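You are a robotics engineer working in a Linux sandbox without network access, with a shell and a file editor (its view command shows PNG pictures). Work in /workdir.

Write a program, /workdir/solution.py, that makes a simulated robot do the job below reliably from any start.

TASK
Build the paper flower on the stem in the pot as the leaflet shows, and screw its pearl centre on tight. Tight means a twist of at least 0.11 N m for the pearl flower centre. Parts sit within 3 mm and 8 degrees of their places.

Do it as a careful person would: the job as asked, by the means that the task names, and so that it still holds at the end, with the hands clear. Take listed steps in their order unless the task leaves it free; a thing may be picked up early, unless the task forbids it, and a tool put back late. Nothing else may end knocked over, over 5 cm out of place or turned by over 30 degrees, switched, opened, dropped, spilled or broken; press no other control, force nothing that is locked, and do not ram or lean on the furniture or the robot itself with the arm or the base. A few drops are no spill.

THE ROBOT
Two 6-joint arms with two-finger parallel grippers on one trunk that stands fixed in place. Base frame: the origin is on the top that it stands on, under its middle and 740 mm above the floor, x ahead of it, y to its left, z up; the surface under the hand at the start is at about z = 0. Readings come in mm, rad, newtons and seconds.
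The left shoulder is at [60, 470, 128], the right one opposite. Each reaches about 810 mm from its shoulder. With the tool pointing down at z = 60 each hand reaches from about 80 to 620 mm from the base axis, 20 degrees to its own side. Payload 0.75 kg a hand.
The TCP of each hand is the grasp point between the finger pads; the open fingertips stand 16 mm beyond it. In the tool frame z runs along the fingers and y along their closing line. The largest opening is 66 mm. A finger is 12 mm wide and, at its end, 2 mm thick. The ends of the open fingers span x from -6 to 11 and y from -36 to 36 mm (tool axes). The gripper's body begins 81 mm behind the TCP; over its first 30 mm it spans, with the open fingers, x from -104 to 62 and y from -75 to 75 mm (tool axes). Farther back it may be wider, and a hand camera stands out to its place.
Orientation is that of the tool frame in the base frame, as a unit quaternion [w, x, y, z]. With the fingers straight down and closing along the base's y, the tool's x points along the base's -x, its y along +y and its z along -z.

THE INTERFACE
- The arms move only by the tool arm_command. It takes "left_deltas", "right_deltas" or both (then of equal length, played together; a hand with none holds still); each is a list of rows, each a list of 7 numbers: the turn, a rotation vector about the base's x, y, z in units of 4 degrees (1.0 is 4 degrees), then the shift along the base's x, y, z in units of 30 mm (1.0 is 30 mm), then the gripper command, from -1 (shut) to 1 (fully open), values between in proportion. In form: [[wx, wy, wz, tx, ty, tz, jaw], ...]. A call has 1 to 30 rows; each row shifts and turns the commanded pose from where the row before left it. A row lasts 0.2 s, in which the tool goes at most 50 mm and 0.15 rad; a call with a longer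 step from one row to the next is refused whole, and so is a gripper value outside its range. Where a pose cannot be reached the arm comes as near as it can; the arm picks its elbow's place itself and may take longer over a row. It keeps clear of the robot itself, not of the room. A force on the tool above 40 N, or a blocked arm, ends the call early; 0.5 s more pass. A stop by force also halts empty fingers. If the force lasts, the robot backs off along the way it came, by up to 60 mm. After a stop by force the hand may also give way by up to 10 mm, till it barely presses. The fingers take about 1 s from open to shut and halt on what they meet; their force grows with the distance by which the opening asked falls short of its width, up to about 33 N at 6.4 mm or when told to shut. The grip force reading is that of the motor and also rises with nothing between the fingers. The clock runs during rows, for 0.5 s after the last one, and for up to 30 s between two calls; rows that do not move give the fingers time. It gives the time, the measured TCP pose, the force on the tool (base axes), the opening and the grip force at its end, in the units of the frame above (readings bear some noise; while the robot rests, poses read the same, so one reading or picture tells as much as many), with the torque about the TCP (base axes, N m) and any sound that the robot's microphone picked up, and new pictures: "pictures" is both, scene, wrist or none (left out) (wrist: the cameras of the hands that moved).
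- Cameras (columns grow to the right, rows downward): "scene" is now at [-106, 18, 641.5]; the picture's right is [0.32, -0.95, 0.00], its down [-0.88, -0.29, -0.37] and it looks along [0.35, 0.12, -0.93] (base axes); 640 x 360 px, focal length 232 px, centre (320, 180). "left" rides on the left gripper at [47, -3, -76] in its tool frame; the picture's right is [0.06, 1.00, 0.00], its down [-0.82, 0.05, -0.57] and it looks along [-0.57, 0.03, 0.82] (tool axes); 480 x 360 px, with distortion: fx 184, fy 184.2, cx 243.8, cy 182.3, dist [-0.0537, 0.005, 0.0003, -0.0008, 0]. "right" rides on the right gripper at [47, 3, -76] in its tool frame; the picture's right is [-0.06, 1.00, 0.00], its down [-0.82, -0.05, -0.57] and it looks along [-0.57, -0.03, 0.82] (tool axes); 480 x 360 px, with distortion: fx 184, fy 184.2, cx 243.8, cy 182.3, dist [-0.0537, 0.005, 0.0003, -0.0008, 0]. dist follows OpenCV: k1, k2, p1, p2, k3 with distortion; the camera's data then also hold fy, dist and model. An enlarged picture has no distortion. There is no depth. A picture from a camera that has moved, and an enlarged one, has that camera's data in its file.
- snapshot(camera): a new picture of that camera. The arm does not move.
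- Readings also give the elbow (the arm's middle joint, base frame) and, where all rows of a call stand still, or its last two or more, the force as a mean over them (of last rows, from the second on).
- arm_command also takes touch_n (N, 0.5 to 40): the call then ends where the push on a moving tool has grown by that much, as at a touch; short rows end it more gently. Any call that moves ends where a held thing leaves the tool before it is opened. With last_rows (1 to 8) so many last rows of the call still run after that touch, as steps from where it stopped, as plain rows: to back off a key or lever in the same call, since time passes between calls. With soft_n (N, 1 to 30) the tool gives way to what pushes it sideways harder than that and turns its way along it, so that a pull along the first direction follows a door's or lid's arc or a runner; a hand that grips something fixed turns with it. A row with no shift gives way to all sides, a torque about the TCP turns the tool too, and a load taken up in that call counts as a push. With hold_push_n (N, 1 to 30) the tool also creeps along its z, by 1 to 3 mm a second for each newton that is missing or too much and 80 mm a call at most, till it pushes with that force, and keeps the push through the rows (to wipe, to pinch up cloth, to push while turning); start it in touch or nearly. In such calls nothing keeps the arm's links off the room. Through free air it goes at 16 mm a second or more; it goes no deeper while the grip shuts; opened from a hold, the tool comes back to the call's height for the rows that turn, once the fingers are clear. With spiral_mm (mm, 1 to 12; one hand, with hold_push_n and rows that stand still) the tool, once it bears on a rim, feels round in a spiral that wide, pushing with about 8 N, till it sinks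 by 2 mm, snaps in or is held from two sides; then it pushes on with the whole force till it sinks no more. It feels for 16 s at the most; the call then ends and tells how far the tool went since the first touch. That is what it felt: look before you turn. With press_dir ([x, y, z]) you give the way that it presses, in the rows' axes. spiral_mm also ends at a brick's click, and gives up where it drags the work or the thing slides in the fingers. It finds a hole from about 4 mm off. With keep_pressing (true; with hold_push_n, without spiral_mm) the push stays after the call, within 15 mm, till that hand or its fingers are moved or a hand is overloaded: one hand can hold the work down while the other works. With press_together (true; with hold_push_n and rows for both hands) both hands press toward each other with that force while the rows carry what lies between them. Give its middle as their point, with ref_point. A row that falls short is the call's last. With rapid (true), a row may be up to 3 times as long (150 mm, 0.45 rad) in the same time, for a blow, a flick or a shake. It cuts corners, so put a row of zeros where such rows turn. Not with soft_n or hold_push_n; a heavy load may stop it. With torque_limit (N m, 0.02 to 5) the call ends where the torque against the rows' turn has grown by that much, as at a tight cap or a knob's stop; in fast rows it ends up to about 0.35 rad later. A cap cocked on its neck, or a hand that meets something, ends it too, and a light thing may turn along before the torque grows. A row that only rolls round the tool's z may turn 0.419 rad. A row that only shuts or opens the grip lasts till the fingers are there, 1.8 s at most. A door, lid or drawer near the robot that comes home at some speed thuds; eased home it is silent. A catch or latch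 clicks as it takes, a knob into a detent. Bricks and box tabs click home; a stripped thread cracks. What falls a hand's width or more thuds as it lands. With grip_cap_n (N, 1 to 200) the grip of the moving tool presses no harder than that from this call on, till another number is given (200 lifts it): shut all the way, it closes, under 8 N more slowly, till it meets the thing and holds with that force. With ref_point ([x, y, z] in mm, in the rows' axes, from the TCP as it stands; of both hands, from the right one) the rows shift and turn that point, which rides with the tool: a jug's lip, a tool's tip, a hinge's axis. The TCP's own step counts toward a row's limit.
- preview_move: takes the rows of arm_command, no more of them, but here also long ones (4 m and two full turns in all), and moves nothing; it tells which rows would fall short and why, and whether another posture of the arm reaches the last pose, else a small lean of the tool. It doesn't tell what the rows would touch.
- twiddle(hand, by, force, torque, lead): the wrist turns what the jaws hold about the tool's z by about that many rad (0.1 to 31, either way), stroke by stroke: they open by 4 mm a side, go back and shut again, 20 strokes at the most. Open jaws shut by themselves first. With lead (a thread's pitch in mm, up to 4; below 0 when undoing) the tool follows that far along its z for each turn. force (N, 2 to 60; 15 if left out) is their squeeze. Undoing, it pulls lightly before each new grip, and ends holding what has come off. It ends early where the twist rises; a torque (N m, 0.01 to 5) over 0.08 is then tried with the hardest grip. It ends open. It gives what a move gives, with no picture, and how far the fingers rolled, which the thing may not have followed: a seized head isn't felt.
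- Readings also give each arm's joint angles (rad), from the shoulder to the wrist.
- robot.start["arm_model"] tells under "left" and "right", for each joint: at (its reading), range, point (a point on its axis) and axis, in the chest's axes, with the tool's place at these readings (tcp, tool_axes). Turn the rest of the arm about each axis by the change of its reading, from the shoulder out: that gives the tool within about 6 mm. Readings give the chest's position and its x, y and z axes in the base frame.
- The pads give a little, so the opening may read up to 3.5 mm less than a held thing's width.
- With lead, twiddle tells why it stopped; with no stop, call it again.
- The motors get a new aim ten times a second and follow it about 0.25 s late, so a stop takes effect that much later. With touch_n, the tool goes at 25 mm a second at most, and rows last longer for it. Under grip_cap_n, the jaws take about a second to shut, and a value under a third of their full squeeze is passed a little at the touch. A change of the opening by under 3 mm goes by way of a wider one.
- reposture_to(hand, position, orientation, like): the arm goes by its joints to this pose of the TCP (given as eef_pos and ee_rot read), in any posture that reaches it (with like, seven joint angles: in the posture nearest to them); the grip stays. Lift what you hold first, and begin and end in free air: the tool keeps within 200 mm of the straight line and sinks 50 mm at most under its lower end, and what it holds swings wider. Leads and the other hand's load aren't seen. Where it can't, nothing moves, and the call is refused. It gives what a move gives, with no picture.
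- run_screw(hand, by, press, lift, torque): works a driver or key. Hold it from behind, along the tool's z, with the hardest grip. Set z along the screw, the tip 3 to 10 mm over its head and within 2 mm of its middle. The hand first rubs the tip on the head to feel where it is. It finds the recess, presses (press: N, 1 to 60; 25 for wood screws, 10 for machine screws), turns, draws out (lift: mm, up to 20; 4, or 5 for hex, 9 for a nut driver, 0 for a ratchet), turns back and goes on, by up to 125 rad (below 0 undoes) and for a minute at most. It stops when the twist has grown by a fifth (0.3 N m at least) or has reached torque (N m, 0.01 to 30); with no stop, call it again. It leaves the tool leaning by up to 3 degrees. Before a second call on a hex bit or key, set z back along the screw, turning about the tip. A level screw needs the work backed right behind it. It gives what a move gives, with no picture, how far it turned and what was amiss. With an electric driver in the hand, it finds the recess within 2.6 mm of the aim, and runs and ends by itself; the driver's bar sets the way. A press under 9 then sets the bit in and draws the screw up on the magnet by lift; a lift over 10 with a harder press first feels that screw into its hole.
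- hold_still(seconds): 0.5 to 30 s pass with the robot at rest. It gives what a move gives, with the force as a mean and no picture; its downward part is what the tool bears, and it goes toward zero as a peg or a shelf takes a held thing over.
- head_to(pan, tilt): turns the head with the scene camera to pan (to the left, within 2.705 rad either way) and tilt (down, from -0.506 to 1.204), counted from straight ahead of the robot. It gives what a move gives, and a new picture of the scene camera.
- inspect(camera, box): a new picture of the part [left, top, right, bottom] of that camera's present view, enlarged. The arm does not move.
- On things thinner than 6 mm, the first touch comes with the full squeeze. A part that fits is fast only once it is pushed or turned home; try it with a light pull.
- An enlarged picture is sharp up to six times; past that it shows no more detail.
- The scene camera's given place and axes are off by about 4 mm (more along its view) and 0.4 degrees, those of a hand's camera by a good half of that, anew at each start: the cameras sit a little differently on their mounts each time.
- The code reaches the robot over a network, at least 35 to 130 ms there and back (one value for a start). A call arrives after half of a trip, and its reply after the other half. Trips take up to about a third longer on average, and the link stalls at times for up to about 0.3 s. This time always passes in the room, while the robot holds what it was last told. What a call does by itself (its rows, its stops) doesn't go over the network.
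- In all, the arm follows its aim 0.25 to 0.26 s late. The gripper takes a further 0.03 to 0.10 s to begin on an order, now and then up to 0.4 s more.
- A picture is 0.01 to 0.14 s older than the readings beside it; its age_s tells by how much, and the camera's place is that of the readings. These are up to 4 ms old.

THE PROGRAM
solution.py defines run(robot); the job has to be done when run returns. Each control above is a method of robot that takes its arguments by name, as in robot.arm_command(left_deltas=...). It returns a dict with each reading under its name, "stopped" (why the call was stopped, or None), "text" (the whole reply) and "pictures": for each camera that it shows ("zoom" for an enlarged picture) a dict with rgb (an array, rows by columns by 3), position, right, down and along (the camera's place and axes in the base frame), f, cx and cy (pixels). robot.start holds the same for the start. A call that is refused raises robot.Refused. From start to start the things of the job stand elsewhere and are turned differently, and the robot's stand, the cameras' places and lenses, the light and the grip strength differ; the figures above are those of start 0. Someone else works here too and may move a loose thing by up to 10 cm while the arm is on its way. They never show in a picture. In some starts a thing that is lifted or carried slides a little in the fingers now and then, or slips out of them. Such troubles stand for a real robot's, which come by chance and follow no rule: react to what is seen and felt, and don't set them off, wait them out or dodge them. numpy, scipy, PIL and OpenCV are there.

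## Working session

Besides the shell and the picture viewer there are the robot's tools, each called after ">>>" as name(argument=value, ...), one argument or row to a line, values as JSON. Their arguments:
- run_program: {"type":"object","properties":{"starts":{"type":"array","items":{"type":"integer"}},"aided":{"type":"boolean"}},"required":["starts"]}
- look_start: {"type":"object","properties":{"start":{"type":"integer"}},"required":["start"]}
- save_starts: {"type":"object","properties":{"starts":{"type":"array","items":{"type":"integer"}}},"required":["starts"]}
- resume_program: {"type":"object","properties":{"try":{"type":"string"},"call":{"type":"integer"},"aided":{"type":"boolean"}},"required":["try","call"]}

Start 0 reads:
clock: 0.0
left_eef_pos: [279.6, 78.7, 284.0]
left_ee_rot: [-0.003, 0.0, 1.0, 0.005]
left_force: [-0.4, -0.3, -0.1]
left_wrist_torque: [0.0, 0.0, -0.02]
left_gripper_width: 66.0
left_grip_force: 0.1
left_joint angles: [1.059, 0.389, 0.0, 0.84, 0.0, 1.925, 1.058]
left_elbow: [143.0, 323.0, 383.0]
right_eef_pos: [298.4, -191.2, 272.0]
right_ee_rot: [-0.002, 0.0, 1.0, -0.004]
right_force: [-0.4, 0.0, -0.1]
right_wrist_torque: [-0.02, 0.04, -0.01]
right_gripper_width: 66.0
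right_grip_force: 0.0
right_joint angles: [0.866, 0.044, 0.0, 1.372, -0.002, 1.737, 0.864]
right_elbow: [107.1, -415.1, 425.0]
chest position: [-0.1, 0.1, 128.1]
chest axes: [[1.0, 0.0004, 0.0], [-0.0004, 1.0, 0.0], [0.0, 0.0, 1.0]]
head pan, tilt: [0.321, 1.192]
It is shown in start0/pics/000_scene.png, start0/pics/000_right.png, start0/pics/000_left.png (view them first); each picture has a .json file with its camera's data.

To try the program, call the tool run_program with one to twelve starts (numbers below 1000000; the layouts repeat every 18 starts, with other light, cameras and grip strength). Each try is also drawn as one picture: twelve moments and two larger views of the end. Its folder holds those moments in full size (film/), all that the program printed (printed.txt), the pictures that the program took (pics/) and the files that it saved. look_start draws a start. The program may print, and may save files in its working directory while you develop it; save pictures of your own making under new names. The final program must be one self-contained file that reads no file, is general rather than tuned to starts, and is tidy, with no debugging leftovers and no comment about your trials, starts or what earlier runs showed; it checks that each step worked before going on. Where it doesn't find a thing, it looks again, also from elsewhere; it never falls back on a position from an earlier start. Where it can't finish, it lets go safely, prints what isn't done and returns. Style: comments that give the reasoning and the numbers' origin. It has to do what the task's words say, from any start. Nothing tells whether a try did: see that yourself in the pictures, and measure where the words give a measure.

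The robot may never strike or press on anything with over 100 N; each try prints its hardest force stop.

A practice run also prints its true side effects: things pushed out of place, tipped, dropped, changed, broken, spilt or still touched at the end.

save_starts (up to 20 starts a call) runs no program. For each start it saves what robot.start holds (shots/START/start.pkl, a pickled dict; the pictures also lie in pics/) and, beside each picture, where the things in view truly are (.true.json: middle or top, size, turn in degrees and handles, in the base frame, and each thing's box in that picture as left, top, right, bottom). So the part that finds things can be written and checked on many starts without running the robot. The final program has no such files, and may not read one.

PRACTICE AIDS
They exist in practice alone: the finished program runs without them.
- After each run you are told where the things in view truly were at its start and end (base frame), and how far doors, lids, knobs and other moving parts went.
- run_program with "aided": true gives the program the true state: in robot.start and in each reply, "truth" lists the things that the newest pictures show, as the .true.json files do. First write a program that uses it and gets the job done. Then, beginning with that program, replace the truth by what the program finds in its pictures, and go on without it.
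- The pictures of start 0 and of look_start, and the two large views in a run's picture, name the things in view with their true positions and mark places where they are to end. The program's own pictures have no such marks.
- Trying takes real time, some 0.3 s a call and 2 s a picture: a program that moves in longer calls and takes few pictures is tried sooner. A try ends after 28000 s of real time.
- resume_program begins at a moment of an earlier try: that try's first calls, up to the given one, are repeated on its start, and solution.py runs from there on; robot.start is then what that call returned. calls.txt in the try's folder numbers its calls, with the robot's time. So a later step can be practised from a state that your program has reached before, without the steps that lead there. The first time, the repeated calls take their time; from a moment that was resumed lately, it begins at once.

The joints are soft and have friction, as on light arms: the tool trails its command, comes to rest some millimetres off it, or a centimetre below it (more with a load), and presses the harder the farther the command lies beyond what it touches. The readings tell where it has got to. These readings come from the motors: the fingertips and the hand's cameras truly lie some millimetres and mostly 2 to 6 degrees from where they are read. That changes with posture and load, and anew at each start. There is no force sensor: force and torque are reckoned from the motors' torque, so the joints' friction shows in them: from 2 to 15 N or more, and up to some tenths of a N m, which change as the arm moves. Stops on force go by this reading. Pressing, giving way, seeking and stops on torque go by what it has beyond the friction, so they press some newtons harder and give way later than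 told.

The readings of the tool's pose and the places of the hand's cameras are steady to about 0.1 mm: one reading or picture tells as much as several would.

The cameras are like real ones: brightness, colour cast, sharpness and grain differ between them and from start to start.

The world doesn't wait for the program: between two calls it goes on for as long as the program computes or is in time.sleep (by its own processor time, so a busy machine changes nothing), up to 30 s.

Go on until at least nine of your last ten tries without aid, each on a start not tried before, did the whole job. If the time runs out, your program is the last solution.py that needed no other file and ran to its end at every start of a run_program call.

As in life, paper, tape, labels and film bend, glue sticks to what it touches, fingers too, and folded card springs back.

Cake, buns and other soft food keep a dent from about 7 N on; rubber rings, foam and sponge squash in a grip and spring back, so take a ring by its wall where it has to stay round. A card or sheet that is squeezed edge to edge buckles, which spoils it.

```bash
cd /workdir; ls -laR . | head -50; cat start0/pics/*.json; nproc; free -g
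```

```text
.:
total 16
drwxr-xr-x  4 agent agent 4096 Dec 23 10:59 .
drwxr-xr-x 22 root  root  4096 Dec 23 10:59 ..
drwxr-xr-x  2 agent agent 4096 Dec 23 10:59 pics
drwxr-xr-x  3 agent agent 4096 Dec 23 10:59 start0

./pics:
total 8
drwxr-xr-x 2 agent agent 4096 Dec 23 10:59 .
drwxr-xr-x 4 agent agent 4096 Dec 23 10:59 ..

./start0:
total 12
drwxr-xr-x 3 agent agent 4096 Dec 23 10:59 .
drwxr-xr-x 4 agent agent 4096 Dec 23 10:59 ..
drwxr-xr-x 2 agent agent 4096 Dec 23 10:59 pics

./start0/pics:
total 920
drwxr-xr-x 2 agent agent   4096 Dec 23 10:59 .
drwxr-xr-x 3 agent agent   4096 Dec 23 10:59 ..
-rw-r--r-- 1 agent agent    272 Jan  1  1970 000_left.json
-rw-r--r-- 1 agent agent 293183 Jan  1  1970 000_left.png
-rw-r--r-- 1 agent agent    276 Jan  1  1970 000_right.json
-rw-r--r-- 1 agent agent 251172 Jan  1  1970 000_right.png
-rw-r--r-- 1 agent agent    194 Jan  1  1970 000_scene.json
-rw-r--r-- 1 agent agent 369233 Jan  1  1970 000_scene.png
{"position": [233.2, 74.4, 359.6], "right": [-0.0604, 0.9982, 0.0093], "down": [0.8193, 0.0442, 0.5717], "along": [0.5702, 0.0421, -0.8204], "f": 184.0, "cx": 243.8, "cy": 182.3, "fy": 184.2, "dist": [-0.0537, 0.005, 0.0003, -0.0008, 0], "model": "radial", "age_s": 0.043}{"position": [251.6, -187.0, 347.3], "right": [0.0585, 0.9982, -0.0114], "down": [0.8188, -0.0414, 0.5727], "along": [0.5712, -0.0428, -0.8197], "f": 184.0, "cx": 243.8, "cy": 182.3, "fy": 184.2, "dist": [-0.0537, 0.005, 0.0003, -0.0008, 0], "model": "radial", "age_s": 0.052}{"position": [-106.0, 18.0, 641.5], "right": [0.3166, -0.9486, 0.0], "down": [-0.8814, -0.2942, -0.3696], "along": [0.3506, 0.117, -0.9292], "f": 232.0, "cx": 320.0, "cy": 180.0, "age_s": 0.037}2
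               total        used        free      shared  buff/cache   available
Mem:               3           0           3           0           0           3
Swap:              0           0           0
```

View /workdir/start0/pics/000_scene.png

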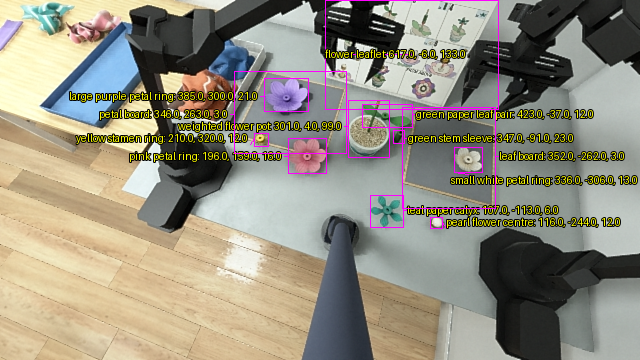

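View /workdir/start0/pics/000_right.png

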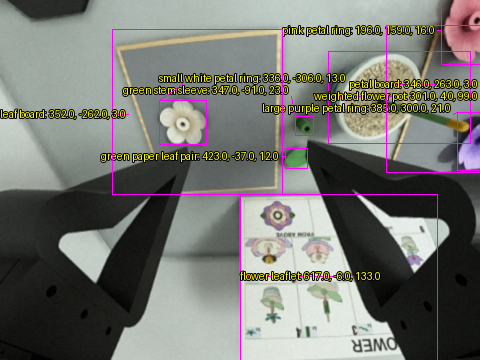

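View /workdir/start0/pics/000_left.png

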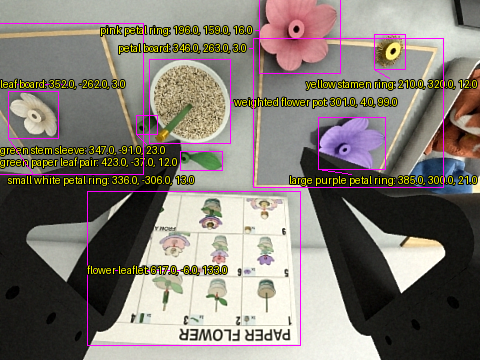

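>>> save_starts(
  starts=[0,1,2,3,4,5,6,7,8,9,10,11,12,13,14,15,16,17],
)

```text
shots/0: start.pkl, pics/000_scene.true.json, pics/000_right.true.json, pics/000_left.true.json
shots/1: start.pkl, pics/000_scene.true.json, pics/000_right.true.json, pics/000_left.true.json
shots/2: start.pkl, pics/000_scene.true.json, pics/000_right.true.json, pics/000_left.true.json
shots/3: start.pkl, pics/000_scene.true.json, pics/000_right.true.json, pics/000_left.true.json
shots/4: start.pkl, pics/000_scene.true.json, pics/000_right.true.json, pics/000_left.true.json
shots/5: start.pkl, pics/000_scene.true.json, pics/000_right.true.json, pics/000_left.true.json
shots/6: start.pkl, pics/000_scene.true.json, pics/000_right.true.json, pics/000_left.true.json
shots/7: start.pkl, pics/000_scene.true.json, pics/000_right.true.json, pics/000_left.true.json
shots/8: start.pkl, pics/000_scene.true.json, pics/000_right.true.json, pics/000_left.true.json
shots/9: start.pkl, pics/000_scene.true.json, pics/000_right.true.json, pics/000_left.true.json
shots/10: start.pkl, pics/000_scene.true.json, pics/000_right.true.json, pics/000_left.true.json
shots/11: start.pkl, pics/000_scene.true.json, pics/000_right.true.json, pics/000_left.true.json
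shots/12: start.pkl, pics/000_scene.true.json, pics/000_right.true.json, pics/000_left.true.json
shots/13: start.pkl, pics/000_scene.true.json, pics/000_right.true.json, pics/000_left.true.json
shots/14: start.pkl, pics/000_scene.true.json, pics/000_right.true.json, pics/000_left.true.json
shots/15: start.pkl, pics/000_scene.true.json, pics/000_right.true.json, pics/000_left.true.json
shots/16: start.pkl, pics/000_scene.true.json, pics/000_right.true.json, pics/000_left.true.json
shots/17: start.pkl, pics/000_scene.true.json, pics/000_right.true.json, pics/000_left.true.json
```

>>> look_start(
  start=1,
)

```text
clock: 0.0
left_eef_pos: [315.6, 160.9, 246.9]
left_ee_rot: [-0.004, 0.001, 1.0, 0.004]
left_force: [0.3, 0.4, 0.3]
left_wrist_torque: [-0.02, 0.0, 0.04]
left_gripper_width: 66.0
left_grip_force: 0.0
left_joint angles: [0.88, 0.155, 0.0, 1.311, 0.0, 1.688, 0.878]
left_elbow: [126.7, 389.0, 415.1]
right_eef_pos: [315.8, -160.0, 247.0]
right_ee_rot: [-0.003, -0.001, 1.0, -0.005]
right_force: [0.0, -0.2, -0.2]
right_wrist_torque: [-0.01, 0.0, 0.0]
right_gripper_width: 66.0
right_grip_force: 0.0
right_joint angles: [0.88, 0.157, 0.0, 1.307, 0.0, 1.689, 0.878]
right_elbow: [127.9, -388.0, 415.1]
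chest position: [0.0, -0.1, 127.8]
chest axes: [[1.0, 0.0004, 0.0], [-0.0004, 1.0, 0.0], [0.0, 0.0, 1.0]]
head pan, tilt: [-0.007, 1.025]
pictures: runs/002_start1/pics/000_scene.png, runs/002_start1/pics/000_right.png, runs/002_start1/pics/000_left.png
```

```bash
cd /workdir; cat shots/0/pics/000_scene.true.json; echo; python3 -c "
import pickle
d=pickle.load(open('shots/0/start.pkl','rb'))
for k,v in d.items():
    if k=='pictures':
        for c,p in v.items(): print(c,{a:(b if a!='rgb' else b.shape) for a,b in p.items()})
    else: print(k,repr(v))
"; python3 -c "import cv2,scipy,numpy,sys;print(cv2.__version__,scipy.__version__,numpy.__version__,sys.version)"; pip list 2>/dev/null
```

```text
{"time_s": 0.0, "things": [{"name": "weighted flower pot", "centre": [301.0, 4.0, 99.0], "size": [120.0, 120.0, 198.0], "yaw": -91.0, "tilt": 0, "foot_top_z": [0.0, 198.0], "box": [348, 100, 389, 157]}, {"name": "green paper leaf pair", "centre": [423.0, -37.0, 12.0], "size": [167.0, 44.0, 24.0], "yaw": -96.0, "tilt": 0, "foot_top_z": [0.0, 24.0], "box": [362, 104, 412, 127]}, {"name": "green stem sleeve", "centre": [347.0, -91.0, 23.0], "size": [20.0, 20.0, 45.0], "yaw": -67.0, "tilt": 0, "foot_top_z": [0.0, 45.0], "box": [393, 130, 404, 143]}, {"name": "teal paper calyx", "centre": [107.0, -113.0, 6.0], "size": [89.0, 94.0, 12.0], "yaw": -108.0, "tilt": 0, "foot_top_z": [0.0, 12.0], "box": [370, 195, 403, 227]}, {"name": "large purple petal ring", "centre": [385.0, 300.0, 21.0], "size": [145.0, 132.0, 30.0], "yaw": 179.0, "tilt": 0, "foot_top_z": [6.0, 36.0], "box": [264, 78, 308, 111]}, {"name": "pink petal ring", "centre": [196.0, 159.0, 16.0], "size": [115.0, 104.0, 23.0], "yaw": 52.0, "tilt": 11, "foot_top_z": [-10.0, 42.0], "box": [288, 138, 326, 173]}, {"name": "small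 white petal ring", "centre": [336.0, -306.0, 13.0], "size": [80.0, 80.0, 15.0], "yaw": 100.0, "tilt": 0, "foot_top_z": [6.0, 21.0], "box": [454, 147, 482, 172]}, {"name": "yellow stamen ring", "centre": [210.0, 320.0, 12.0], "size": [44.0, 42.0, 12.0], "yaw": 143.0, "tilt": 0, "foot_top_z": [6.0, 18.0], "box": [254, 133, 268, 146]}, {"name": "pearl flower centre", "centre": [116.0, -244.0, 12.0], "size": [28.0, 28.0, 25.0], "yaw": 176.0, "tilt": 0, "foot_top_z": [0.0, 25.0], "box": [430, 217, 442, 228]}, {"name": "leaf board", "centre": [352.0, -262.0, 3.0], "size": [260.0, 290.0, 6.0], "yaw": -89.0, "tilt": 0, "foot_top_z": [0.0, 6.0], "box": [402, 107, 495, 208]}, {"name": "petal board", "centre": [346.0, 263.0, 3.0], "size": [300.0, 290.0, 6.0], "yaw": -88.0, "tilt": 0, "foot_top_z": [0.0, 6.0], "box": [234, 71, 346, 153]}, {"name": "flower leaflet", "centre": [617.0, -6.0, 133.0], "size": [420.0, 193.0, 265.0], "yaw": -91.0, "tilt": 0, "foot_top_z": [0.0, 265.0], "box": [325, 0, 498, 109]}]}
stopped None
text 'clock: 0.0\nleft_eef_pos: [279.6, 78.7, 284.0]\nleft_ee_rot: [-0.003, 0.0, 1.0, 0.005]\nleft_force: [-0.4, -0.3, -0.1]\nleft_wrist_torque: [0.0, 0.0, -0.02]\nleft_gripper_width: 66.0\nleft_grip_force: 0.1\nleft_joint angles: [1.059, 0.389, 0.0, 0.84, 0.0, 1.925, 1.058]\nleft_elbow: [143.0, 323.0, 383.0]\nright_eef_pos: [298.4, -191.2, 272.0]\nright_ee_rot: [-0.002, 0.0, 1.0, -0.004]\nright_force: [-0.4, 0.0, -0.1]\nright_wrist_torque: [-0.02, 0.04, -0.01]\nright_gripper_width: 66.0\nright_grip_force: 0.0\nright_joint angles: [0.866, 0.044, 0.0, 1.372, -0.002, 1.737, 0.864]\nright_elbow: [107.1, -415.1, 425.0]\nchest position: [-0.1, 0.1, 128.1]\nchest axes: [[1.0, 0.0004, 0.0], [-0.0004, 1.0, 0.0], [0.0, 0.0, 1.0]]\nhead pan, tilt: [0.321, 1.192]'
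clock 0.0
left_eef_pos [279.6, 78.7, 284.0]
left_ee_rot [-0.003, 0.0, 1.0, 0.005]
left_force [-0.4, -0.3, -0.1]
left_wrist_torque [0.0, 0.0, -0.02]
left_gripper_width 66.0
left_grip_force 0.1
left_joint angles [1.059, 0.389, 0.0, 0.84, 0.0, 1.925, 1.058]
left_elbow [143.0, 323.0, 383.0]
right_eef_pos [298.4, -191.2, 272.0]
right_ee_rot [-0.002, 0.0, 1.0, -0.004]
right_force [-0.4, 0.0, -0.1]
right_wrist_torque [-0.02, 0.04, -0.01]
right_gripper_width 66.0
right_grip_force 0.0
right_joint angles [0.866, 0.044, 0.0, 1.372, -0.002, 1.737, 0.864]
right_elbow [107.1, -415.1, 425.0]
chest position [-0.1, 0.1, 128.1]
chest axes [[1.0, 0.0004, 0.0], [-0.0004, 1.0, 0.0], [0.0, 0.0, 1.0]]
head pan, tilt [0.321, 1.192]
scene {'position': array([-106. ,   18. ,  641.5]), 'right': array([ 0.3166, -0.9486,  0.    ]), 'down': array([-0.8814, -0.2942, -0.3696]), 'along': array([ 0.3506,  0.117 , -0.9292]), 'f': 232.0, 'cx': 320.0, 'cy': 180.0, 'age_s': 0.037, 'rgb': (360, 640, 3)}
right {'position': array([ 251.6, -187. ,  347.3]), 'right': array([ 0.0585,  0.9982, -0.0114]), 'down': array([ 0.8188, -0.0414,  0.5727]), 'along': array([ 0.5712, -0.0428, -0.8197]), 'f': 184.0, 'cx': 243.8, 'cy': 182.3, 'fy': 184.2, 'dist': array([-0.0537,  0.005 ,  0.0003, -0.0008,  0.    ]), 'model': 'radial', 'age_s': 0.052, 'rgb': (360, 480, 3)}
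left {'position': array([233.2,  74.4, 359.6]), 'right': array([-0.0604,  0.9982,  0.0093]), 'down': array([0.8193, 0.0442, 0.5717]), 'along': array([ 0.5702,  0.0421, -0.8204]), 'f': 184.0, 'cx': 243.8, 'cy': 182.3, 'fy': 184.2, 'dist': array([-0.0537,  0.005 ,  0.0003, -0.0008,  0.    ]), 'model': 'radial', 'age_s': 0.043, 'rgb': (360, 480, 3)}
arm_model {'left': {'at': [1.05941, 0.38903, 0.0, 0.83968, 0.00017, 1.92562, 1.05819], 'range': [[-3.05433, 3.05433], [-1.81514, 1.22173], [0.0, 0.0], [0.03491, 3.10669], [-3.05433, 3.05433], [-1.8326, 2.19911], [-3.05433, 3.05433]], 'point': [[60.0, 470.0, -48.0], [60.0, 470.0, 0.0], [60.0, 470.0, 0.0], [142.7, 322.7, 255.0], [234.9, 158.4, 322.1], [281.0, 76.3, 355.7], [280.3, 77.4, 251.0]], 'axis': [[0.0, 0.0, -1.0], [0.872, 0.4894, 0.0], [0.0, 0.0, 0.0], [0.872, 0.4894, 0.0], [-0.4611, 0.8215, -0.3355], [0.8721, 0.4894, -0.0002], [0.0064, -0.011, 0.9999]], 'slides': [False, False, False, False, False, False, False], 'tcp': [279.8, 78.5, 156.0], 'tool_axes': [[-1.0, 0.0005, 0.0056], [0.0005, 0.9999, 0.011], [-0.0056, 0.011, -0.9999]]}, 'right': {'at': [0.86499, 0.04294, 0.0, 1.37253, -0.00227, 1.73643, 0.86341], 'range': [[-3.05433, 3.05433], [-1.81514, 1.22173], [0.0, 0.0], [0.03491, 3.10669], [-3.05433, 3.05433], [-1.8326, 2.19911], [-3.05433, 3.05433]], 'point': [[60.0, -470.0, -48.0], [60.0, -470.0, 0.0], [60.0, -470.0, 0.0], [106.9, -414.9, 297.2], [235.1, -264.5, 328.2], [299.2, -189.4, 343.6], [298.7, -190.3, 238.9]], 'axis': [[0.0, 0.0, 1.0], [-0.7611, 0.6487, 0.0], [0.0, 0.0, 0.0], [-0.7611, 0.6487, 0.0], [0.6409, 0.7519, 0.1548], [-0.7608, 0.6489, -0.0022], [-0.005, -0.0093, -0.9999]], 'slides': [False, False, False, False, False, False, False], 'tcp': [298.3, -191.2, 143.9], 'tool_axes': [[-1.0, -0.0005, 0.0042], [-0.0005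, 1.0, -0.0093], [-0.0042, -0.0093, -0.9999]]}}
4.12.0 1.16.1 2.3.5 3.13.15 (main, Aug  5 2026, 12:25:43) [GCC 15.3.0]
```

View /workdir/runs/002_start1/pics/000_scene.png

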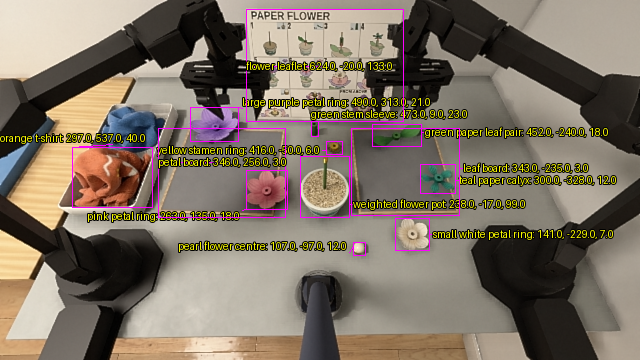

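```bash
cd /workdir; cat > lay.py <<'E'
import json,pickle
names={}
for s in range(18):
    T={}
    for c in ['scene','left','right']:
        for t in json.load(open(f'shots/{s}/pics/000_{c}.true.json'))['things']: T[t['name']]=t
    for n,t in T.items(): names.setdefault(n,[]).append((s,t))
    d=pickle.load(open(f'shots/{s}/start.pkl','rb'))
    print(s,d['left_eef_pos'],d['right_eef_pos'],d['head pan, tilt'],d['pictures']['scene']['position'],d['pictures']['scene']['f'],d['pictures']['left']['f'],d['chest position'],d['arm_model']['left']['point'][0])
for n,l in names.items():
    print(n)
    for s,t in l: print('  ',s,t['centre'],t['size'],t['yaw'],t['tilt'],t['foot_top_z'],{k:v for k,v in t.items() if k not in('name','centre','size','yaw','tilt','foot_top_z','box')})
E
python3 lay.py
cat > solution.py <<'E'
import numpy as np
def run(robot):
    s=robot.start
    L=np.array([250,400,330.])-s['left_eef_pos']; R=np.array([250,-400,330.])-s['right_eef_pos']
    n=12
    r=robot.arm_command(left_deltas=[[0,0,0,*(L/30/n),1]]*n,right_deltas=[[0,0,0,*(R/30/n),1]]*n)
    print(r['text'])
    r=robot.head_to(pan=0,tilt=0.9)
    print(r['text'])
    for t in r['truth']:
        print(t)
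    for t in r['truth']['things'] if isinstance(r['truth'],dict) else r['truth']:
        b=t['box']
        if isinstance(b,dict): b=b['scene']
        cx,cy=(b[0]+b[2])/2,(b[1]+b[3])/2
        w=max(b[2]-b[0],(b[3]-b[1])*16/9,60)/2+4
        z=robot.inspect(camera='scene',box=[int(cx-w),int(cy-w*9/16),int(cx+w),int(cy+w*9/16)])
        print(t['name'],z['text'],{k:(v if k!='rgb' else v.shape) for k,v in z['pictures']['zoom'].items()})
E
```

```text
0 [279.6, 78.7, 284.0] [298.4, -191.2, 272.0] [0.321, 1.192] [-106.    18.   641.5] 232.0 184.0 [-0.1, 0.1, 128.1] [60.0, 470.0, -48.0]
1 [315.6, 160.9, 246.9] [315.8, -160.0, 247.0] [-0.007, 1.025] [-9.13e+01 -6.00e-01  6.52e+02] 272.5 184.0 [0.0, -0.1, 127.8] [60.0, 470.0, -48.0]
2 [334.4, 116.9, 246.6] [316.7, -159.1, 281.6] [0.084, 0.979] [-88.6   6.  655.2] 256.0 184.0 [-0.0, 0.1, 127.9] [60.0, 470.0, -48.0]
3 [351.7, 226.8, 247.5] [277.8, -82.6, 288.5] [0.077, 1.007] [-90.3   5.4 653.3] 287.3 184.0 [0.1, -0.1, 127.9] [60.0, 470.0, -48.0]
4 [336.7, 112.4, 246.4] [334.5, -116.0, 246.2] [0.173, 1.011] [-91.4  12.  653. ] 293.5 184.0 [0.0, 0.1, 127.9] [60.0, 470.0, -48.0]
5 [315.8, 161.2, 246.7] [335.1, -114.9, 246.3] [-0.115, 1.063] [-94.2  -7.6 649.4] 267.5 184.0 [-0.0, -0.1, 128.2] [60.0, 470.0, -48.0]
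6 [328.0, 134.1, 246.9] [330.7, -127.6, 246.8] [0.131, 0.85] [-81.7  10.3 665. ] 219.6 184.0 [0.1, 0.2, 128.0] [60.0, 470.0, -48.0]
7 [299.2, 190.1, 287.5] [344.0, -85.4, 245.3] [0.159, 1.065] [-94.8  10.5 649.3] 296.4 184.0 [-0.1, -0.1, 128.0] [60.0, 470.0, -48.0]
8 [336.6, 112.4, 266.6] [336.2, -112.2, 246.4] [-0.23, 1.089] [-97.3 -14.8 647.7] 299.1 184.0 [-0.0, -0.0, 128.1] [60.0, 470.0, -48.0]
9 [318.2, 156.2, 246.9] [320.1, -150.9, 246.7] [-0.058, 1.023] [-91.3  -4.  652.2] 219.1 184.0 [0.0, -0.2, 127.8] [60.0, 470.0, -48.0]
10 [347.0, 72.3, 243.8] [301.5, -186.2, 246.6] [-0.133, 1.059] [-94.2  -8.8 649.7] 241.5 184.0 [0.0, 0.0, 128.1] [60.0, 470.0, -48.0]
11 [347.9, 371.5, 278.0] [289.2, -20.9, 245.3] [-0.054, 1.11] [-97.1  -3.4 646.4] 297.0 184.0 [-0.1, 0.1, 128.0] [60.0, 470.0, -48.0]
12 [309.0, 173.7, 246.4] [321.0, -150.0, 286.0] [0.161, 1.065] [-94.7  10.6 649.3] 268.9 184.0 [0.1, -0.0, 128.0] [60.0, 470.0, -48.0]
13 [327.0, 137.2, 246.7] [300.3, -187.6, 247.2] [-0.136, 1.056] [-94.   -9.1 649.8] 238.8 184.0 [0.1, -0.1, 128.1] [60.0, 470.0, -48.0]
14 [340.9, 98.4, 245.8] [319.6, -153.9, 246.9] [-0.264, 1.0] [-92.1 -18.4 653.7] 262.3 184.0 [0.1, -0.2, 128.0] [60.0, 470.0, -48.0]
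15 [287.6, 43.3, 271.7] [309.6, -172.9, 247.7] [-0.258, 0.995] [-91.7 -18.  654.1] 294.7 184.0 [-0.2, -0.0, 127.9] [60.0, 470.0, -48.0]
16 [282.6, 214.2, 304.8] [344.1, -82.9, 244.4] [0.208, 1.049] [-94.3  13.8 650.4] 276.4 184.0 [-0.2, 0.0, 127.9] [60.0, 470.0, -48.0]
17 [289.4, 20.8, 244.9] [390.8, -303.7, 247.7] [-0.002, 0.935] [-8.580e+01 -1.000e-01  6.583e+02] 234.2 184.0 [0.2, 0.0, 127.9] [60.0, 470.0, -48.0]
weighted flower pot
   0 [301.0, 4.0, 99.0] [120.0, 120.0, 198.0] -91.0 0 [0.0, 198.0] {}
   1 [238.0, -17.0, 99.0] [120.0, 120.0, 198.0] -1.0 0 [0.0, 198.0] {}
   2 [399.0, 8.0, 99.0] [120.0, 120.0, 198.0] 118.0 0 [0.0, 198.0] {}
   3 [187.0, 22.0, 99.0] [120.0, 120.0, 198.0] 15.0 0 [0.0, 198.0] {}
   4 [266.0, -13.0, 99.0] [120.0, 120.0, 198.0] -176.0 0 [0.0, 198.0] {}
   5 [259.0, -2.0, 99.0] [120.0, 120.0, 198.0] 88.0 0 [0.0, 198.0] {}
   6 [384.0, 8.0, 99.0] [120.0, 120.0, 198.0] -170.0 0 [0.0, 198.0] {}
   7 [210.0, 20.0, 99.0] [120.0, 120.0, 198.0] 74.0 0 [0.0, 198.0] {}
   8 [371.0, -6.0, 99.0] [120.0, 120.0, 198.0] 41.0 0 [0.0, 198.0] {}
   9 [390.0, 7.0, 99.0] [120.0, 120.0, 198.0] -117.0 0 [0.0, 198.0] {}
   10 [284.0, -74.0, 99.0] [120.0, 120.0, 198.0] -90.0 0 [0.0, 198.0] {}
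   11 [249.0, -2.0, 99.0] [120.0, 120.0, 198.0] 177.0 0 [0.0, 198.0] {}
   12 [266.0, 9.0, 99.0] [120.0, 120.0, 198.0] -91.0 0 [0.0, 198.0] {}
   13 [240.0, 1.0, 99.0] [120.0, 120.0, 198.0] 150.0 0 [0.0, 198.0] {}
   14 [215.0, -82.0, 99.0] [120.0, 120.0, 198.0] -76.0 0 [0.0, 198.0] {}
   15 [372.0, -96.0, 99.0] [120.0, 120.0, 198.0] 143.0 0 [0.0, 198.0] {}
   16 [288.0, 5.0, 99.0] [120.0, 120.0, 198.0] -90.0 0 [0.0, 198.0] {}
   17 [201.0, -75.0, 99.0] [120.0, 120.0, 198.0] -177.0 0 [0.0, 198.0] {}
green paper leaf pair
   0 [423.0, -37.0, 12.0] [167.0, 44.0, 24.0] -96.0 0 [0.0, 24.0] {}
   1 [452.0, -240.0, 18.0] [167.0, 44.0, 24.0] -68.0 0 [6.0, 30.0] {}
   2 [454.0, -237.0, 18.0] [167.0, 44.0, 24.0] 77.0 0 [6.0, 30.0] {}
   3 [478.0, -307.0, 18.0] [167.0, 44.0, 24.0] 160.0 0 [6.0, 30.0] {}
   4 [427.0, -214.0, 18.0] [167.0, 44.0, 24.0] 65.0 0 [6.0, 30.0] {}
   5 [332.0, -314.0, 18.0] [167.0, 44.0, 24.0] -167.0 0 [6.0, 30.0] {}
   6 [399.0, -147.0, 18.0] [167.0, 44.0, 24.0] 154.0 0 [6.0, 30.0] {}
   7 [145.0, -142.0, 12.0] [167.0, 44.0, 24.0] 2.0 0 [0.0, 24.0] {}
   8 [447.0, -328.0, 18.0] [167.0, 44.0, 24.0] -156.0 0 [6.0, 30.0] {}
   9 [428.0, -235.0, 18.0] [167.0, 44.0, 24.0] 98.0 0 [6.0, 30.0] {}
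   10 [470.0, -262.0, 18.0] [167.0, 44.0, 24.0] -92.0 0 [6.0, 30.0] {}
   11 [166.0, -134.0, 17.0] [167.0, 44.0, 24.0] -17.0 10 [-11.0, 44.0] {}
   12 [416.0, -126.0, 18.0] [167.0, 44.0, 24.0] 27.0 0 [6.0, 30.0] {}
   13 [420.0, -270.0, 18.0] [167.0, 44.0, 24.0] 81.0 0 [6.0, 30.0] {}
   14 [280.0, -347.0, 18.0] [167.0, 44.0, 24.0] 79.0 0 [6.0, 30.0] {}
   15 [439.0, -377.0, 18.0] [167.0, 44.0, 24.0] -91.0 0 [6.0, 30.0] {}
   16 [430.0, -79.0, 12.0] [167.0, 44.0, 24.0] -127.0 1 [-1.0, 26.0] {}
   17 [439.0, -121.0, 14.0] [167.0, 44.0, 24.0] 124.0 5 [-6.0, 34.0] {}
green stem sleeve
   0 [347.0, -91.0, 23.0] [20.0, 20.0, 45.0] -67.0 0 [0.0, 45.0] {}
   1 [473.0, 9.0, 23.0] [20.0, 20.0, 45.0] 54.0 0 [0.0, 45.0] {}
   2 [227.0, 21.0, 23.0] [20.0, 20.0, 45.0] -33.0 0 [0.0, 45.0] {}
   3 [543.0, 306.0, 23.0] [20.0, 20.0, 45.0] 176.0 0 [0.0, 45.0] {}
   4 [398.0, -23.0, 23.0] [20.0, 20.0, 45.0] -47.0 0 [0.0, 45.0] {}
   5 [352.0, -115.0, 29.0] [20.0, 20.0, 45.0] -91.0 0 [6.0, 51.0] {}
   6 [347.0, 133.0, 29.0] [20.0, 20.0, 45.0] -174.0 0 [6.0, 51.0] {}
   7 [408.0, 85.0, 10.0] [20.0, 20.0, 45.0] 174.0 90 [-4.0, 24.0] {}
   8 [148.0, 44.0, 23.0] [20.0, 20.0, 45.0] 166.0 0 [0.0, 45.0] {}
   9 [129.0, 203.0, 23.0] [20.0, 20.0, 45.0] -1.0 0 [0.0, 45.0] {}
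   10 [255.0, 116.0, 29.0] [20.0, 20.0, 45.0] -98.0 0 [6.0, 51.0] {}
   11 [334.0, 295.0, 29.0] [20.0, 20.0, 45.0] -116.0 0 [6.0, 51.0] {}
   12 [274.0, 352.0, 29.0] [20.0, 20.0, 45.0] -162.0 0 [6.0, 51.0] {}
   13 [163.0, 143.0, 10.0] [20.0, 20.0, 45.0] -90.0 90 [-3.0, 22.0] {}
   14 [275.0, 79.0, 29.0] [20.0, 20.0, 45.0] -22.0 0 [6.0, 51.0] {}
   15 [492.0, -35.0, 23.0] [20.0, 20.0, 45.0] -134.0 0 [0.0, 45.0] {}
   16 [265.0, 102.0, 23.0] [20.0, 20.0, 45.0] -156.0 0 [0.0, 45.0] {}
   17 [222.0, 52.0, 10.0] [20.0, 20.0, 45.0] 176.0 90 [-3.0, 22.0] {}
teal paper calyx
   0 [107.0, -113.0, 6.0] [89.0, 94.0, 12.0] -108.0 0 [0.0, 12.0] {}
   1 [300.0, -328.0, 12.0] [89.0, 94.0, 12.0] 83.0 0 [6.0, 18.0] {}
   2 [105.0, -141.0, 6.0] [89.0, 94.0, 12.0] 180.0 0 [0.0, 12.0] {}
   3 [439.0, -180.0, 12.0] [89.0, 94.0, 12.0] -93.0 0 [6.0, 18.0] {}
   4 [151.0, -312.0, 8.0] [89.0, 94.0, 12.0] 91.0 6 [-3.0, 20.0] {}
   5 [46.0, -245.0, 6.0] [89.0, 94.0, 12.0] 121.0 0 [0.0, 12.0] {}
   6 [353.0, -292.0, 12.0] [89.0, 94.0, 12.0] 148.0 0 [6.0, 18.0] {}
   7 [409.0, -249.0, 12.0] [89.0, 94.0, 12.0] 78.0 0 [6.0, 18.0] {}
   8 [290.0, -414.0, 9.0] [89.0, 94.0, 12.0] -13.0 8 [-5.0, 23.0] {}
   9 [303.0, -372.0, 11.0] [89.0, 94.0, 12.0] 129.0 10 [-6.0, 28.0] {}
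   10 [108.0, -185.0, 6.0] [89.0, 94.0, 12.0] 53.0 0 [0.0, 12.0] {}
   11 [34.0, -316.0, 6.0] [89.0, 94.0, 12.0] -76.0 0 [0.0, 12.0] {}
   12 [391.0, -366.0, 12.0] [89.0, 94.0, 12.0] 32.0 0 [6.0, 18.0] {}
   13 [99.0, -205.0, 6.0] [89.0, 94.0, 12.0] 174.0 0 [0.0, 12.0] {}
   14 [55.0, -236.0, 6.0] [89.0, 94.0, 12.0] 78.0 0 [0.0, 12.0] {}
   15 [237.0, -422.0, 12.0] [89.0, 94.0, 12.0] -144.0 0 [6.0, 18.0] {}
   16 [324.0, -263.0, 12.0] [89.0, 94.0, 12.0] 86.0 0 [6.0, 18.0] {}
   17 [267.0, -425.0, 10.0] [89.0, 94.0, 12.0] -167.0 10 [-5.0, 26.0] {}
large purple petal ring
   0 [385.0, 300.0, 21.0] [145.0, 132.0, 30.0] 179.0 0 [6.0, 36.0] {}
   1 [490.0, 313.0, 21.0] [145.0, 132.0, 30.0] 32.0 0 [6.0, 36.0] {}
   2 [471.0, 305.0, 21.0] [145.0, 132.0, 30.0] -97.0 0 [6.0, 36.0] {}
   3 [204.0, 231.0, 21.0] [145.0, 132.0, 30.0] 144.0 0 [6.0, 36.0] {}
   4 [406.0, 331.0, 21.0] [145.0, 132.0, 30.0] 92.0 0 [6.0, 36.0] {}
   5 [445.0, 309.0, 21.0] [145.0, 132.0, 30.0] 38.0 0 [6.0, 36.0] {}
   6 [482.0, 340.0, 21.0] [145.0, 132.0, 30.0] -70.0 0 [6.0, 36.0] {}
   7 [376.0, 330.0, 21.0] [145.0, 132.0, 30.0] 87.0 0 [6.0, 36.0] {}
   8 [380.0, 274.0, 21.0] [145.0, 132.0, 30.0] 14.0 0 [6.0, 36.0] {}
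   9 [403.0, 330.0, 21.0] [145.0, 132.0, 30.0] 90.0 0 [6.0, 36.0] {}
   10 [422.0, 120.0, 21.0] [145.0, 132.0, 30.0] -102.0 0 [6.0, 36.0] {}
   11 [456.0, 331.0, 21.0] [145.0, 132.0, 30.0] 126.0 0 [6.0, 36.0] {}
   12 [366.0, 170.0, 21.0] [145.0, 132.0, 30.0] -92.0 0 [6.0, 36.0] {}
   13 [367.0, 355.0, 21.0] [145.0, 132.0, 30.0] -85.0 0 [6.0, 36.0] {}
   14 [442.0, 227.0, 21.0] [145.0, 132.0, 30.0] 29.0 0 [6.0, 36.0] {}
   15 [447.0, 206.0, 21.0] [145.0, 132.0, 30.0] 28.0 0 [6.0, 36.0] {}
   16 [410.0, 345.0, 21.0] [145.0, 132.0, 30.0] 90.0 0 [6.0, 36.0] {}
   17 [406.0, 283.0, 21.0] [145.0, 132.0, 30.0] 87.0 0 [6.0, 36.0] {}
pink petal ring
   0 [196.0, 159.0, 16.0] [115.0, 104.0, 23.0] 52.0 11 [-10.0, 42.0] {}
   1 [263.0, 135.0, 18.0] [115.0, 104.0, 23.0] -114.0 0 [6.0, 29.0] {}
   2 [272.0, 341.0, 18.0] [115.0, 104.0, 23.0] -93.0 0 [6.0, 29.0] {}
   3 [412.0, 149.0, 18.0] [115.0, 104.0, 23.0] -79.0 0 [6.0, 29.0] {}
   4 [245.0, 330.0, 18.0] [115.0, 104.0, 23.0] -88.0 0 [6.0, 29.0] {}
   5 [212.0, 299.0, 18.0] [115.0, 104.0, 23.0] -18.0 0 [6.0, 29.0] {}
   6 [187.0, 279.0, 16.0] [115.0, 104.0, 23.0] 59.0 11 [-10.0, 41.0] {}
   7 [135.0, 296.0, 12.0] [115.0, 104.0, 23.0] 6.0 3 [-3.0, 27.0] {}
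   8 [52.0, 125.0, 12.0] [115.0, 104.0, 23.0] -89.0 0 [0.0, 23.0] {}
   9 [154.0, 18.0, 12.0] [115.0, 104.0, 23.0] 121.0 0 [0.0, 23.0] {}
   10 [245.0, 258.0, 18.0] [115.0, 104.0, 23.0] -39.0 0 [6.0, 29.0] {}
   11 [195.0, 338.0, 18.0] [115.0, 104.0, 23.0] -98.0 0 [6.0, 29.0] {}
   12 [111.0, 240.0, 12.0] [115.0, 104.0, 23.0] 166.0 0 [0.0, 23.0] {}
   13 [208.0, 284.0, 18.0] [115.0, 104.0, 23.0] -111.0 0 [6.0, 29.0] {}
   14 [199.0, 220.0, 17.0] [115.0, 104.0, 23.0] -40.0 0 [6.0, 29.0] {}
   15 [200.0, 84.0, 18.0] [115.0, 104.0, 23.0] -117.0 0 [6.0, 29.0] {}
   16 [126.0, 166.0, 12.0] [115.0, 104.0, 23.0] 6.0 0 [0.0, 23.0] {}
   17 [202.0, 268.0, 18.0] [115.0, 104.0, 23.0] 145.0 0 [6.0, 29.0] {}
small white petal ring
   0 [336.0, -306.0, 13.0] [80.0, 80.0, 15.0] 100.0 0 [6.0, 21.0] {}
   1 [141.0, -229.0, 7.0] [80.0, 80.0, 15.0] 82.0 0 [0.0, 15.0] {}
   2 [280.0, -341.0, 13.0] [80.0, 80.0, 15.0] -137.0 0 [6.0, 21.0] {}
   3 [222.0, -261.0, 13.0] [80.0, 80.0, 15.0] 105.0 0 [6.0, 21.0] {}
   4 [304.0, -293.0, 13.0] [80.0, 80.0, 15.0] 156.0 0 [6.0, 21.0] {}
   5 [437.0, 7.0, 7.0] [80.0, 80.0, 15.0] -75.0 0 [0.0, 15.0] {}
   6 [213.0, -89.0, 10.0] [80.0, 80.0, 15.0] 14.0 9 [-5.0, 25.0] {}
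   7 [415.0, 10.0, 7.0] [80.0, 80.0, 15.0] 179.0 0 [0.0, 15.0] {}
   8 [194.0, -51.0, 7.0] [80.0, 80.0, 15.0] -87.0 0 [0.0, 15.0] {}
   9 [108.0, -168.0, 7.0] [80.0, 80.0, 15.0] 76.0 0 [0.0, 15.0] {}
   10 [277.0, -242.0, 13.0] [80.0, 80.0, 15.0] 65.0 0 [6.0, 21.0] {}
   11 [432.0, -1.0, 7.0] [80.0, 80.0, 15.0] -55.0 0 [0.0, 15.0] {}
   12 [105.0, -133.0, 7.0] [80.0, 80.0, 15.0] 119.0 0 [0.0, 15.0] {}
   13 [315.0, -253.0, 13.0] [80.0, 80.0, 15.0] -68.0 0 [6.0, 21.0] {}
   14 [436.0, -78.0, 7.0] [80.0, 80.0, 15.0] 153.0 0 [0.0, 15.0] {}
   15 [193.0, -260.0, 12.0] [80.0, 80.0, 15.0] -112.0 15 [-8.0, 33.0] {}
   16 [135.0, 8.0, 7.0] [80.0, 80.0, 15.0] -55.0 0 [0.0, 15.0] {}
   17 [413.0, -352.0, 13.0] [80.0, 80.0, 15.0] -150.0 0 [6.0, 21.0] {}
yellow stamen ring
   0 [210.0, 320.0, 12.0] [44.0, 42.0, 12.0] 143.0 0 [6.0, 18.0] {}
   1 [416.0, -50.0, 6.0] [44.0, 42.0, 12.0] -86.0 0 [0.0, 12.0] {}
   2 [348.0, 207.0, 12.0] [44.0, 42.0, 12.0] -1.0 0 [6.0, 18.0] {}
   3 [314.0, 7.0, 6.0] [44.0, 42.0, 12.0] 135.0 0 [0.0, 12.0] {}
   4 [203.0, 215.0, 11.0] [44.0, 42.0, 12.0] -26.0 18 [-3.0, 26.0] {}
   5 [152.0, 187.0, 6.0] [44.0, 42.0, 12.0] 154.0 0 [0.0, 12.0] {}
   6 [157.0, 33.0, 6.0] [44.0, 42.0, 12.0] 54.0 0 [0.0, 12.0] {}
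   7 [326.0, -13.0, 6.0] [44.0, 42.0, 12.0] -87.0 0 [0.0, 12.0] {}
   8 [250.0, 316.0, 12.0] [44.0, 42.0, 12.0] -147.0 0 [6.0, 18.0] {}
   9 [477.0, 186.0, 12.0] [44.0, 42.0, 12.0] -156.0 0 [6.0, 18.0] {}
   10 [108.0, -73.0, 6.0] [44.0, 42.0, 12.0] -116.0 0 [0.0, 12.0] {}
   11 [308.0, 371.0, 12.0] [44.0, 42.0, 12.0] -165.0 0 [6.0, 18.0] {}
   12 [90.0, 130.0, 6.0] [44.0, 42.0, 12.0] -158.0 0 [0.0, 12.0] {}
   13 [407.0, 13.0, 6.0] [44.0, 42.0, 12.0] 91.0 0 [0.0, 12.0] {}
   14 [437.0, 82.0, 12.0] [44.0, 42.0, 12.0] 27.0 0 [6.0, 18.0] {}
   15 [203.0, 209.0, 12.0] [44.0, 42.0, 12.0] -70.0 0 [6.0, 18.0] {}
   16 [406.0, 58.0, 6.0] [44.0, 42.0, 12.0] -132.0 0 [0.0, 12.0] {}
   17 [479.0, 14.0, 6.0] [44.0, 42.0, 12.0] -106.0 0 [0.0, 12.0] {}
pearl flower centre
   0 [116.0, -244.0, 12.0] [28.0, 28.0, 25.0] 176.0 0 [0.0, 25.0] {}
   1 [107.0, -97.0, 12.0] [28.0, 28.0, 25.0] 26.0 0 [0.0, 25.0] {}
   2 [169.0, 5.0, 12.0] [28.0, 28.0, 25.0] -75.0 0 [0.0, 25.0] {}
   3 [135.0, -146.0, 12.0] [28.0, 28.0, 25.0] 5.0 0 [0.0, 25.0] {}
   4 [137.0, -19.0, 12.0] [28.0, 28.0, 25.0] 3.0 0 [0.0, 25.0] {}
   5 [329.0, -225.0, 18.0] [28.0, 28.0, 25.0] -73.0 0 [6.0, 31.0] {}
   6 [448.0, -281.0, 18.0] [28.0, 28.0, 25.0] -73.0 0 [6.0, 31.0] {}
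   7 [100.0, -259.0, 12.0] [28.0, 28.0, 25.0] -160.0 0 [0.0, 25.0] {}
   8 [63.0, -244.0, 12.0] [28.0, 28.0, 25.0] -178.0 0 [0.0, 25.0] {}
   9 [189.0, -294.0, 16.0] [28.0, 28.0, 25.0] -165.0 18 [-1.0, 33.0] {}
   10 [408.0, -107.0, 12.0] [28.0, 28.0, 25.0] -122.0 0 [0.0, 25.0] {}
   11 [91.0, -4.0, 12.0] [28.0, 28.0, 25.0] 126.0 0 [0.0, 25.0] {}
   12 [125.0, -364.0, 12.0] [28.0, 28.0, 25.0] 15.0 0 [0.0, 25.0] {}
   13 [196.0, -366.0, 17.0] [28.0, 28.0, 25.0] 93.0 22 [-2.0, 35.0] {}
   14 [406.0, -225.0, 18.0] [28.0, 28.0, 25.0] -63.0 0 [6.0, 31.0] {}
   15 [131.0, -63.0, 12.0] [28.0, 28.0, 25.0] -42.0 0 [0.0, 25.0] {}
   16 [247.0, -193.0, 18.0] [28.0, 28.0, 25.0] 114.0 0 [6.0, 31.0] {}
   17 [52.0, -279.0, 12.0] [28.0, 28.0, 25.0] -32.0 0 [0.0, 25.0] {}
leaf board
   0 [352.0, -262.0, 3.0] [260.0, 290.0, 6.0] -89.0 0 [0.0, 6.0] {}
   1 [343.0, -235.0, 3.0] [260.0, 290.0, 6.0] -90.0 0 [0.0, 6.0] {}
   2 [343.0, -235.0, 3.0] [260.0, 290.0, 6.0] -90.0 0 [0.0, 6.0] {}
   3 [344.0, -226.0, 3.0] [260.0, 290.0, 6.0] -90.0 0 [0.0, 6.0] {}
   4 [324.0, -263.0, 3.0] [260.0, 290.0, 6.0] -89.0 0 [0.0, 6.0] {}
   5 [330.0, -219.0, 3.0] [260.0, 290.0, 6.0] -90.0 0 [0.0, 6.0] {}
   6 [324.0, -229.0, 3.0] [260.0, 290.0, 6.0] -87.0 0 [0.0, 6.0] {}
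   7 [345.0, -226.0, 3.0] [260.0, 290.0, 6.0] -90.0 0 [0.0, 6.0] {}
   8 [318.0, -266.0, 3.0] [260.0, 290.0, 6.0] -88.0 0 [0.0, 6.0] {}
   9 [343.0, -235.0, 3.0] [260.0, 290.0, 6.0] -90.0 0 [0.0, 6.0] {}
   10 [330.0, -352.0, 3.0] [260.0, 290.0, 6.0] -92.0 0 [0.0, 6.0] {}
   11 [291.0, -271.0, 3.0] [260.0, 290.0, 6.0] -104.0 0 [0.0, 6.0] {}
   12 [350.0, -244.0, 3.0] [260.0, 290.0, 6.0] -87.0 0 [0.0, 6.0] {}
   13 [343.0, -235.0, 3.0] [260.0, 290.0, 6.0] -90.0 0 [0.0, 6.0] {}
   14 [346.0, -344.0, 3.0] [260.0, 290.0, 6.0] -97.0 0 [0.0, 6.0] {}
   15 [343.0, -335.0, 3.0] [260.0, 290.0, 6.0] -90.0 0 [0.0, 6.0] {}
   16 [341.0, -243.0, 3.0] [260.0, 290.0, 6.0] -100.0 0 [0.0, 6.0] {}
   17 [343.0, -285.0, 3.0] [260.0, 290.0, 6.0] -90.0 0 [0.0, 6.0] {}
petal board
   0 [346.0, 263.0, 3.0] [300.0, 290.0, 6.0] -88.0 0 [0.0, 6.0] {}
   1 [346.0, 256.0, 3.0] [300.0, 290.0, 6.0] -93.0 0 [0.0, 6.0] {}
   2 [348.0, 263.0, 3.0] [300.0, 290.0, 6.0] -89.0 0 [0.0, 6.0] {}
   3 [343.0, 265.0, 3.0] [300.0, 290.0, 6.0] -90.0 0 [0.0, 6.0] {}
   4 [349.0, 264.0, 3.0] [300.0, 290.0, 6.0] -88.0 0 [0.0, 6.0] {}
   5 [343.0, 265.0, 3.0] [300.0, 290.0, 6.0] -90.0 0 [0.0, 6.0] {}
   6 [341.0, 267.0, 3.0] [300.0, 290.0, 6.0] -88.0 0 [0.0, 6.0] {}
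   7 [313.0, 268.0, 3.0] [300.0, 290.0, 6.0] -93.0 0 [0.0, 6.0] {}
   8 [350.0, 253.0, 3.0] [300.0, 290.0, 6.0] -89.0 0 [0.0, 6.0] {}
   9 [343.0, 265.0, 3.0] [300.0, 290.0, 6.0] -90.0 0 [0.0, 6.0] {}
   10 [343.0, 165.0, 3.0] [300.0, 290.0, 6.0] -90.0 0 [0.0, 6.0] {}
   11 [314.0, 274.0, 3.0] [300.0, 290.0, 6.0] -91.0 0 [0.0, 6.0] {}
   12 [352.0, 260.0, 3.0] [300.0, 290.0, 6.0] -92.0 0 [0.0, 6.0] {}
   13 [343.0, 265.0, 3.0] [300.0, 290.0, 6.0] -90.0 0 [0.0, 6.0] {}
   14 [343.0, 165.0, 3.0] [300.0, 290.0, 6.0] -90.0 0 [0.0, 6.0] {}
   15 [336.0, 161.0, 3.0] [300.0, 290.0, 6.0] -93.0 0 [0.0, 6.0] {}
   16 [350.0, 280.0, 3.0] [300.0, 290.0, 6.0] -90.0 0 [0.0, 6.0] {}
   17 [343.0, 222.0, 3.0] [300.0, 290.0, 6.0] -93.0 0 [0.0, 6.0] {}
flower leaflet
   0 [617.0, -6.0, 133.0] [420.0, 193.0, 265.0] -91.0 0 [0.0, 265.0] {}
   1 [624.0, -20.0, 133.0] [420.0, 193.0, 265.0] -91.0 0 [0.0, 265.0] {}
   2 [623.0, -74.0, 133.0] [420.0, 193.0, 265.0] -93.0 0 [0.0, 265.0] {}
   3 [625.0, -32.0, 133.0] [420.0, 193.0, 265.0] -90.0 0 [0.0, 265.0] {}
   4 [623.0, -27.0, 133.0] [420.0, 193.0, 265.0] -93.0 0 [0.0, 265.0] {}
   5 [625.0, -18.0, 133.0] [420.0, 193.0, 265.0] -92.0 0 [0.0, 265.0] {}
   6 [630.0, 11.0, 133.0] [420.0, 193.0, 265.0] -91.0 0 [0.0, 265.0] {}
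   7 [619.0, 5.0, 133.0] [420.0, 193.0, 265.0] -93.0 0 [0.0, 265.0] {}
   8 [627.0, -6.0, 133.0] [420.0, 193.0, 265.0] -88.0 0 [0.0, 265.0] {}
   9 [624.0, 0.0, 133.0] [420.0, 193.0, 265.0] -89.0 0 [0.0, 265.0] {}
   10 [626.0, -112.0, 133.0] [420.0, 193.0, 265.0] -88.0 0 [0.0, 265.0] {}
   11 [613.0, -18.0, 133.0] [420.0, 193.0, 265.0] -90.0 0 [0.0, 265.0] {}
   12 [625.0, -2.0, 133.0] [420.0, 193.0, 265.0] -91.0 0 [0.0, 265.0] {}
   13 [621.0, 3.0, 133.0] [420.0, 193.0, 265.0] -93.0 0 [0.0, 265.0] {}
   14 [621.0, -116.0, 133.0] [420.0, 193.0, 265.0] -90.0 0 [0.0, 265.0] {}
   15 [625.0, -178.0, 133.0] [420.0, 193.0, 265.0] -88.0 0 [0.0, 265.0] {}
   16 [633.0, -32.0, 133.0] [420.0, 193.0, 265.0] -89.0 0 [0.0, 265.0] {}
   17 [633.0, -53.0, 133.0] [420.0, 193.0, 265.0] -89.0 0 [0.0, 265.0] {}
orange t-shirtTraceback (most recent call last):
  File "/workdir/lay.py", line 12, in <module>
    for s,t in l: print('  ',s,t['centre'],t['size'],t['yaw'],t['tilt'],t['foot_top_z'],{k:v for k,v in t.items() if k not in('name','centre','size','yaw','tilt','foot_top_z','box')})
                                           ~^^^^^^^^
KeyError: 'size'
```

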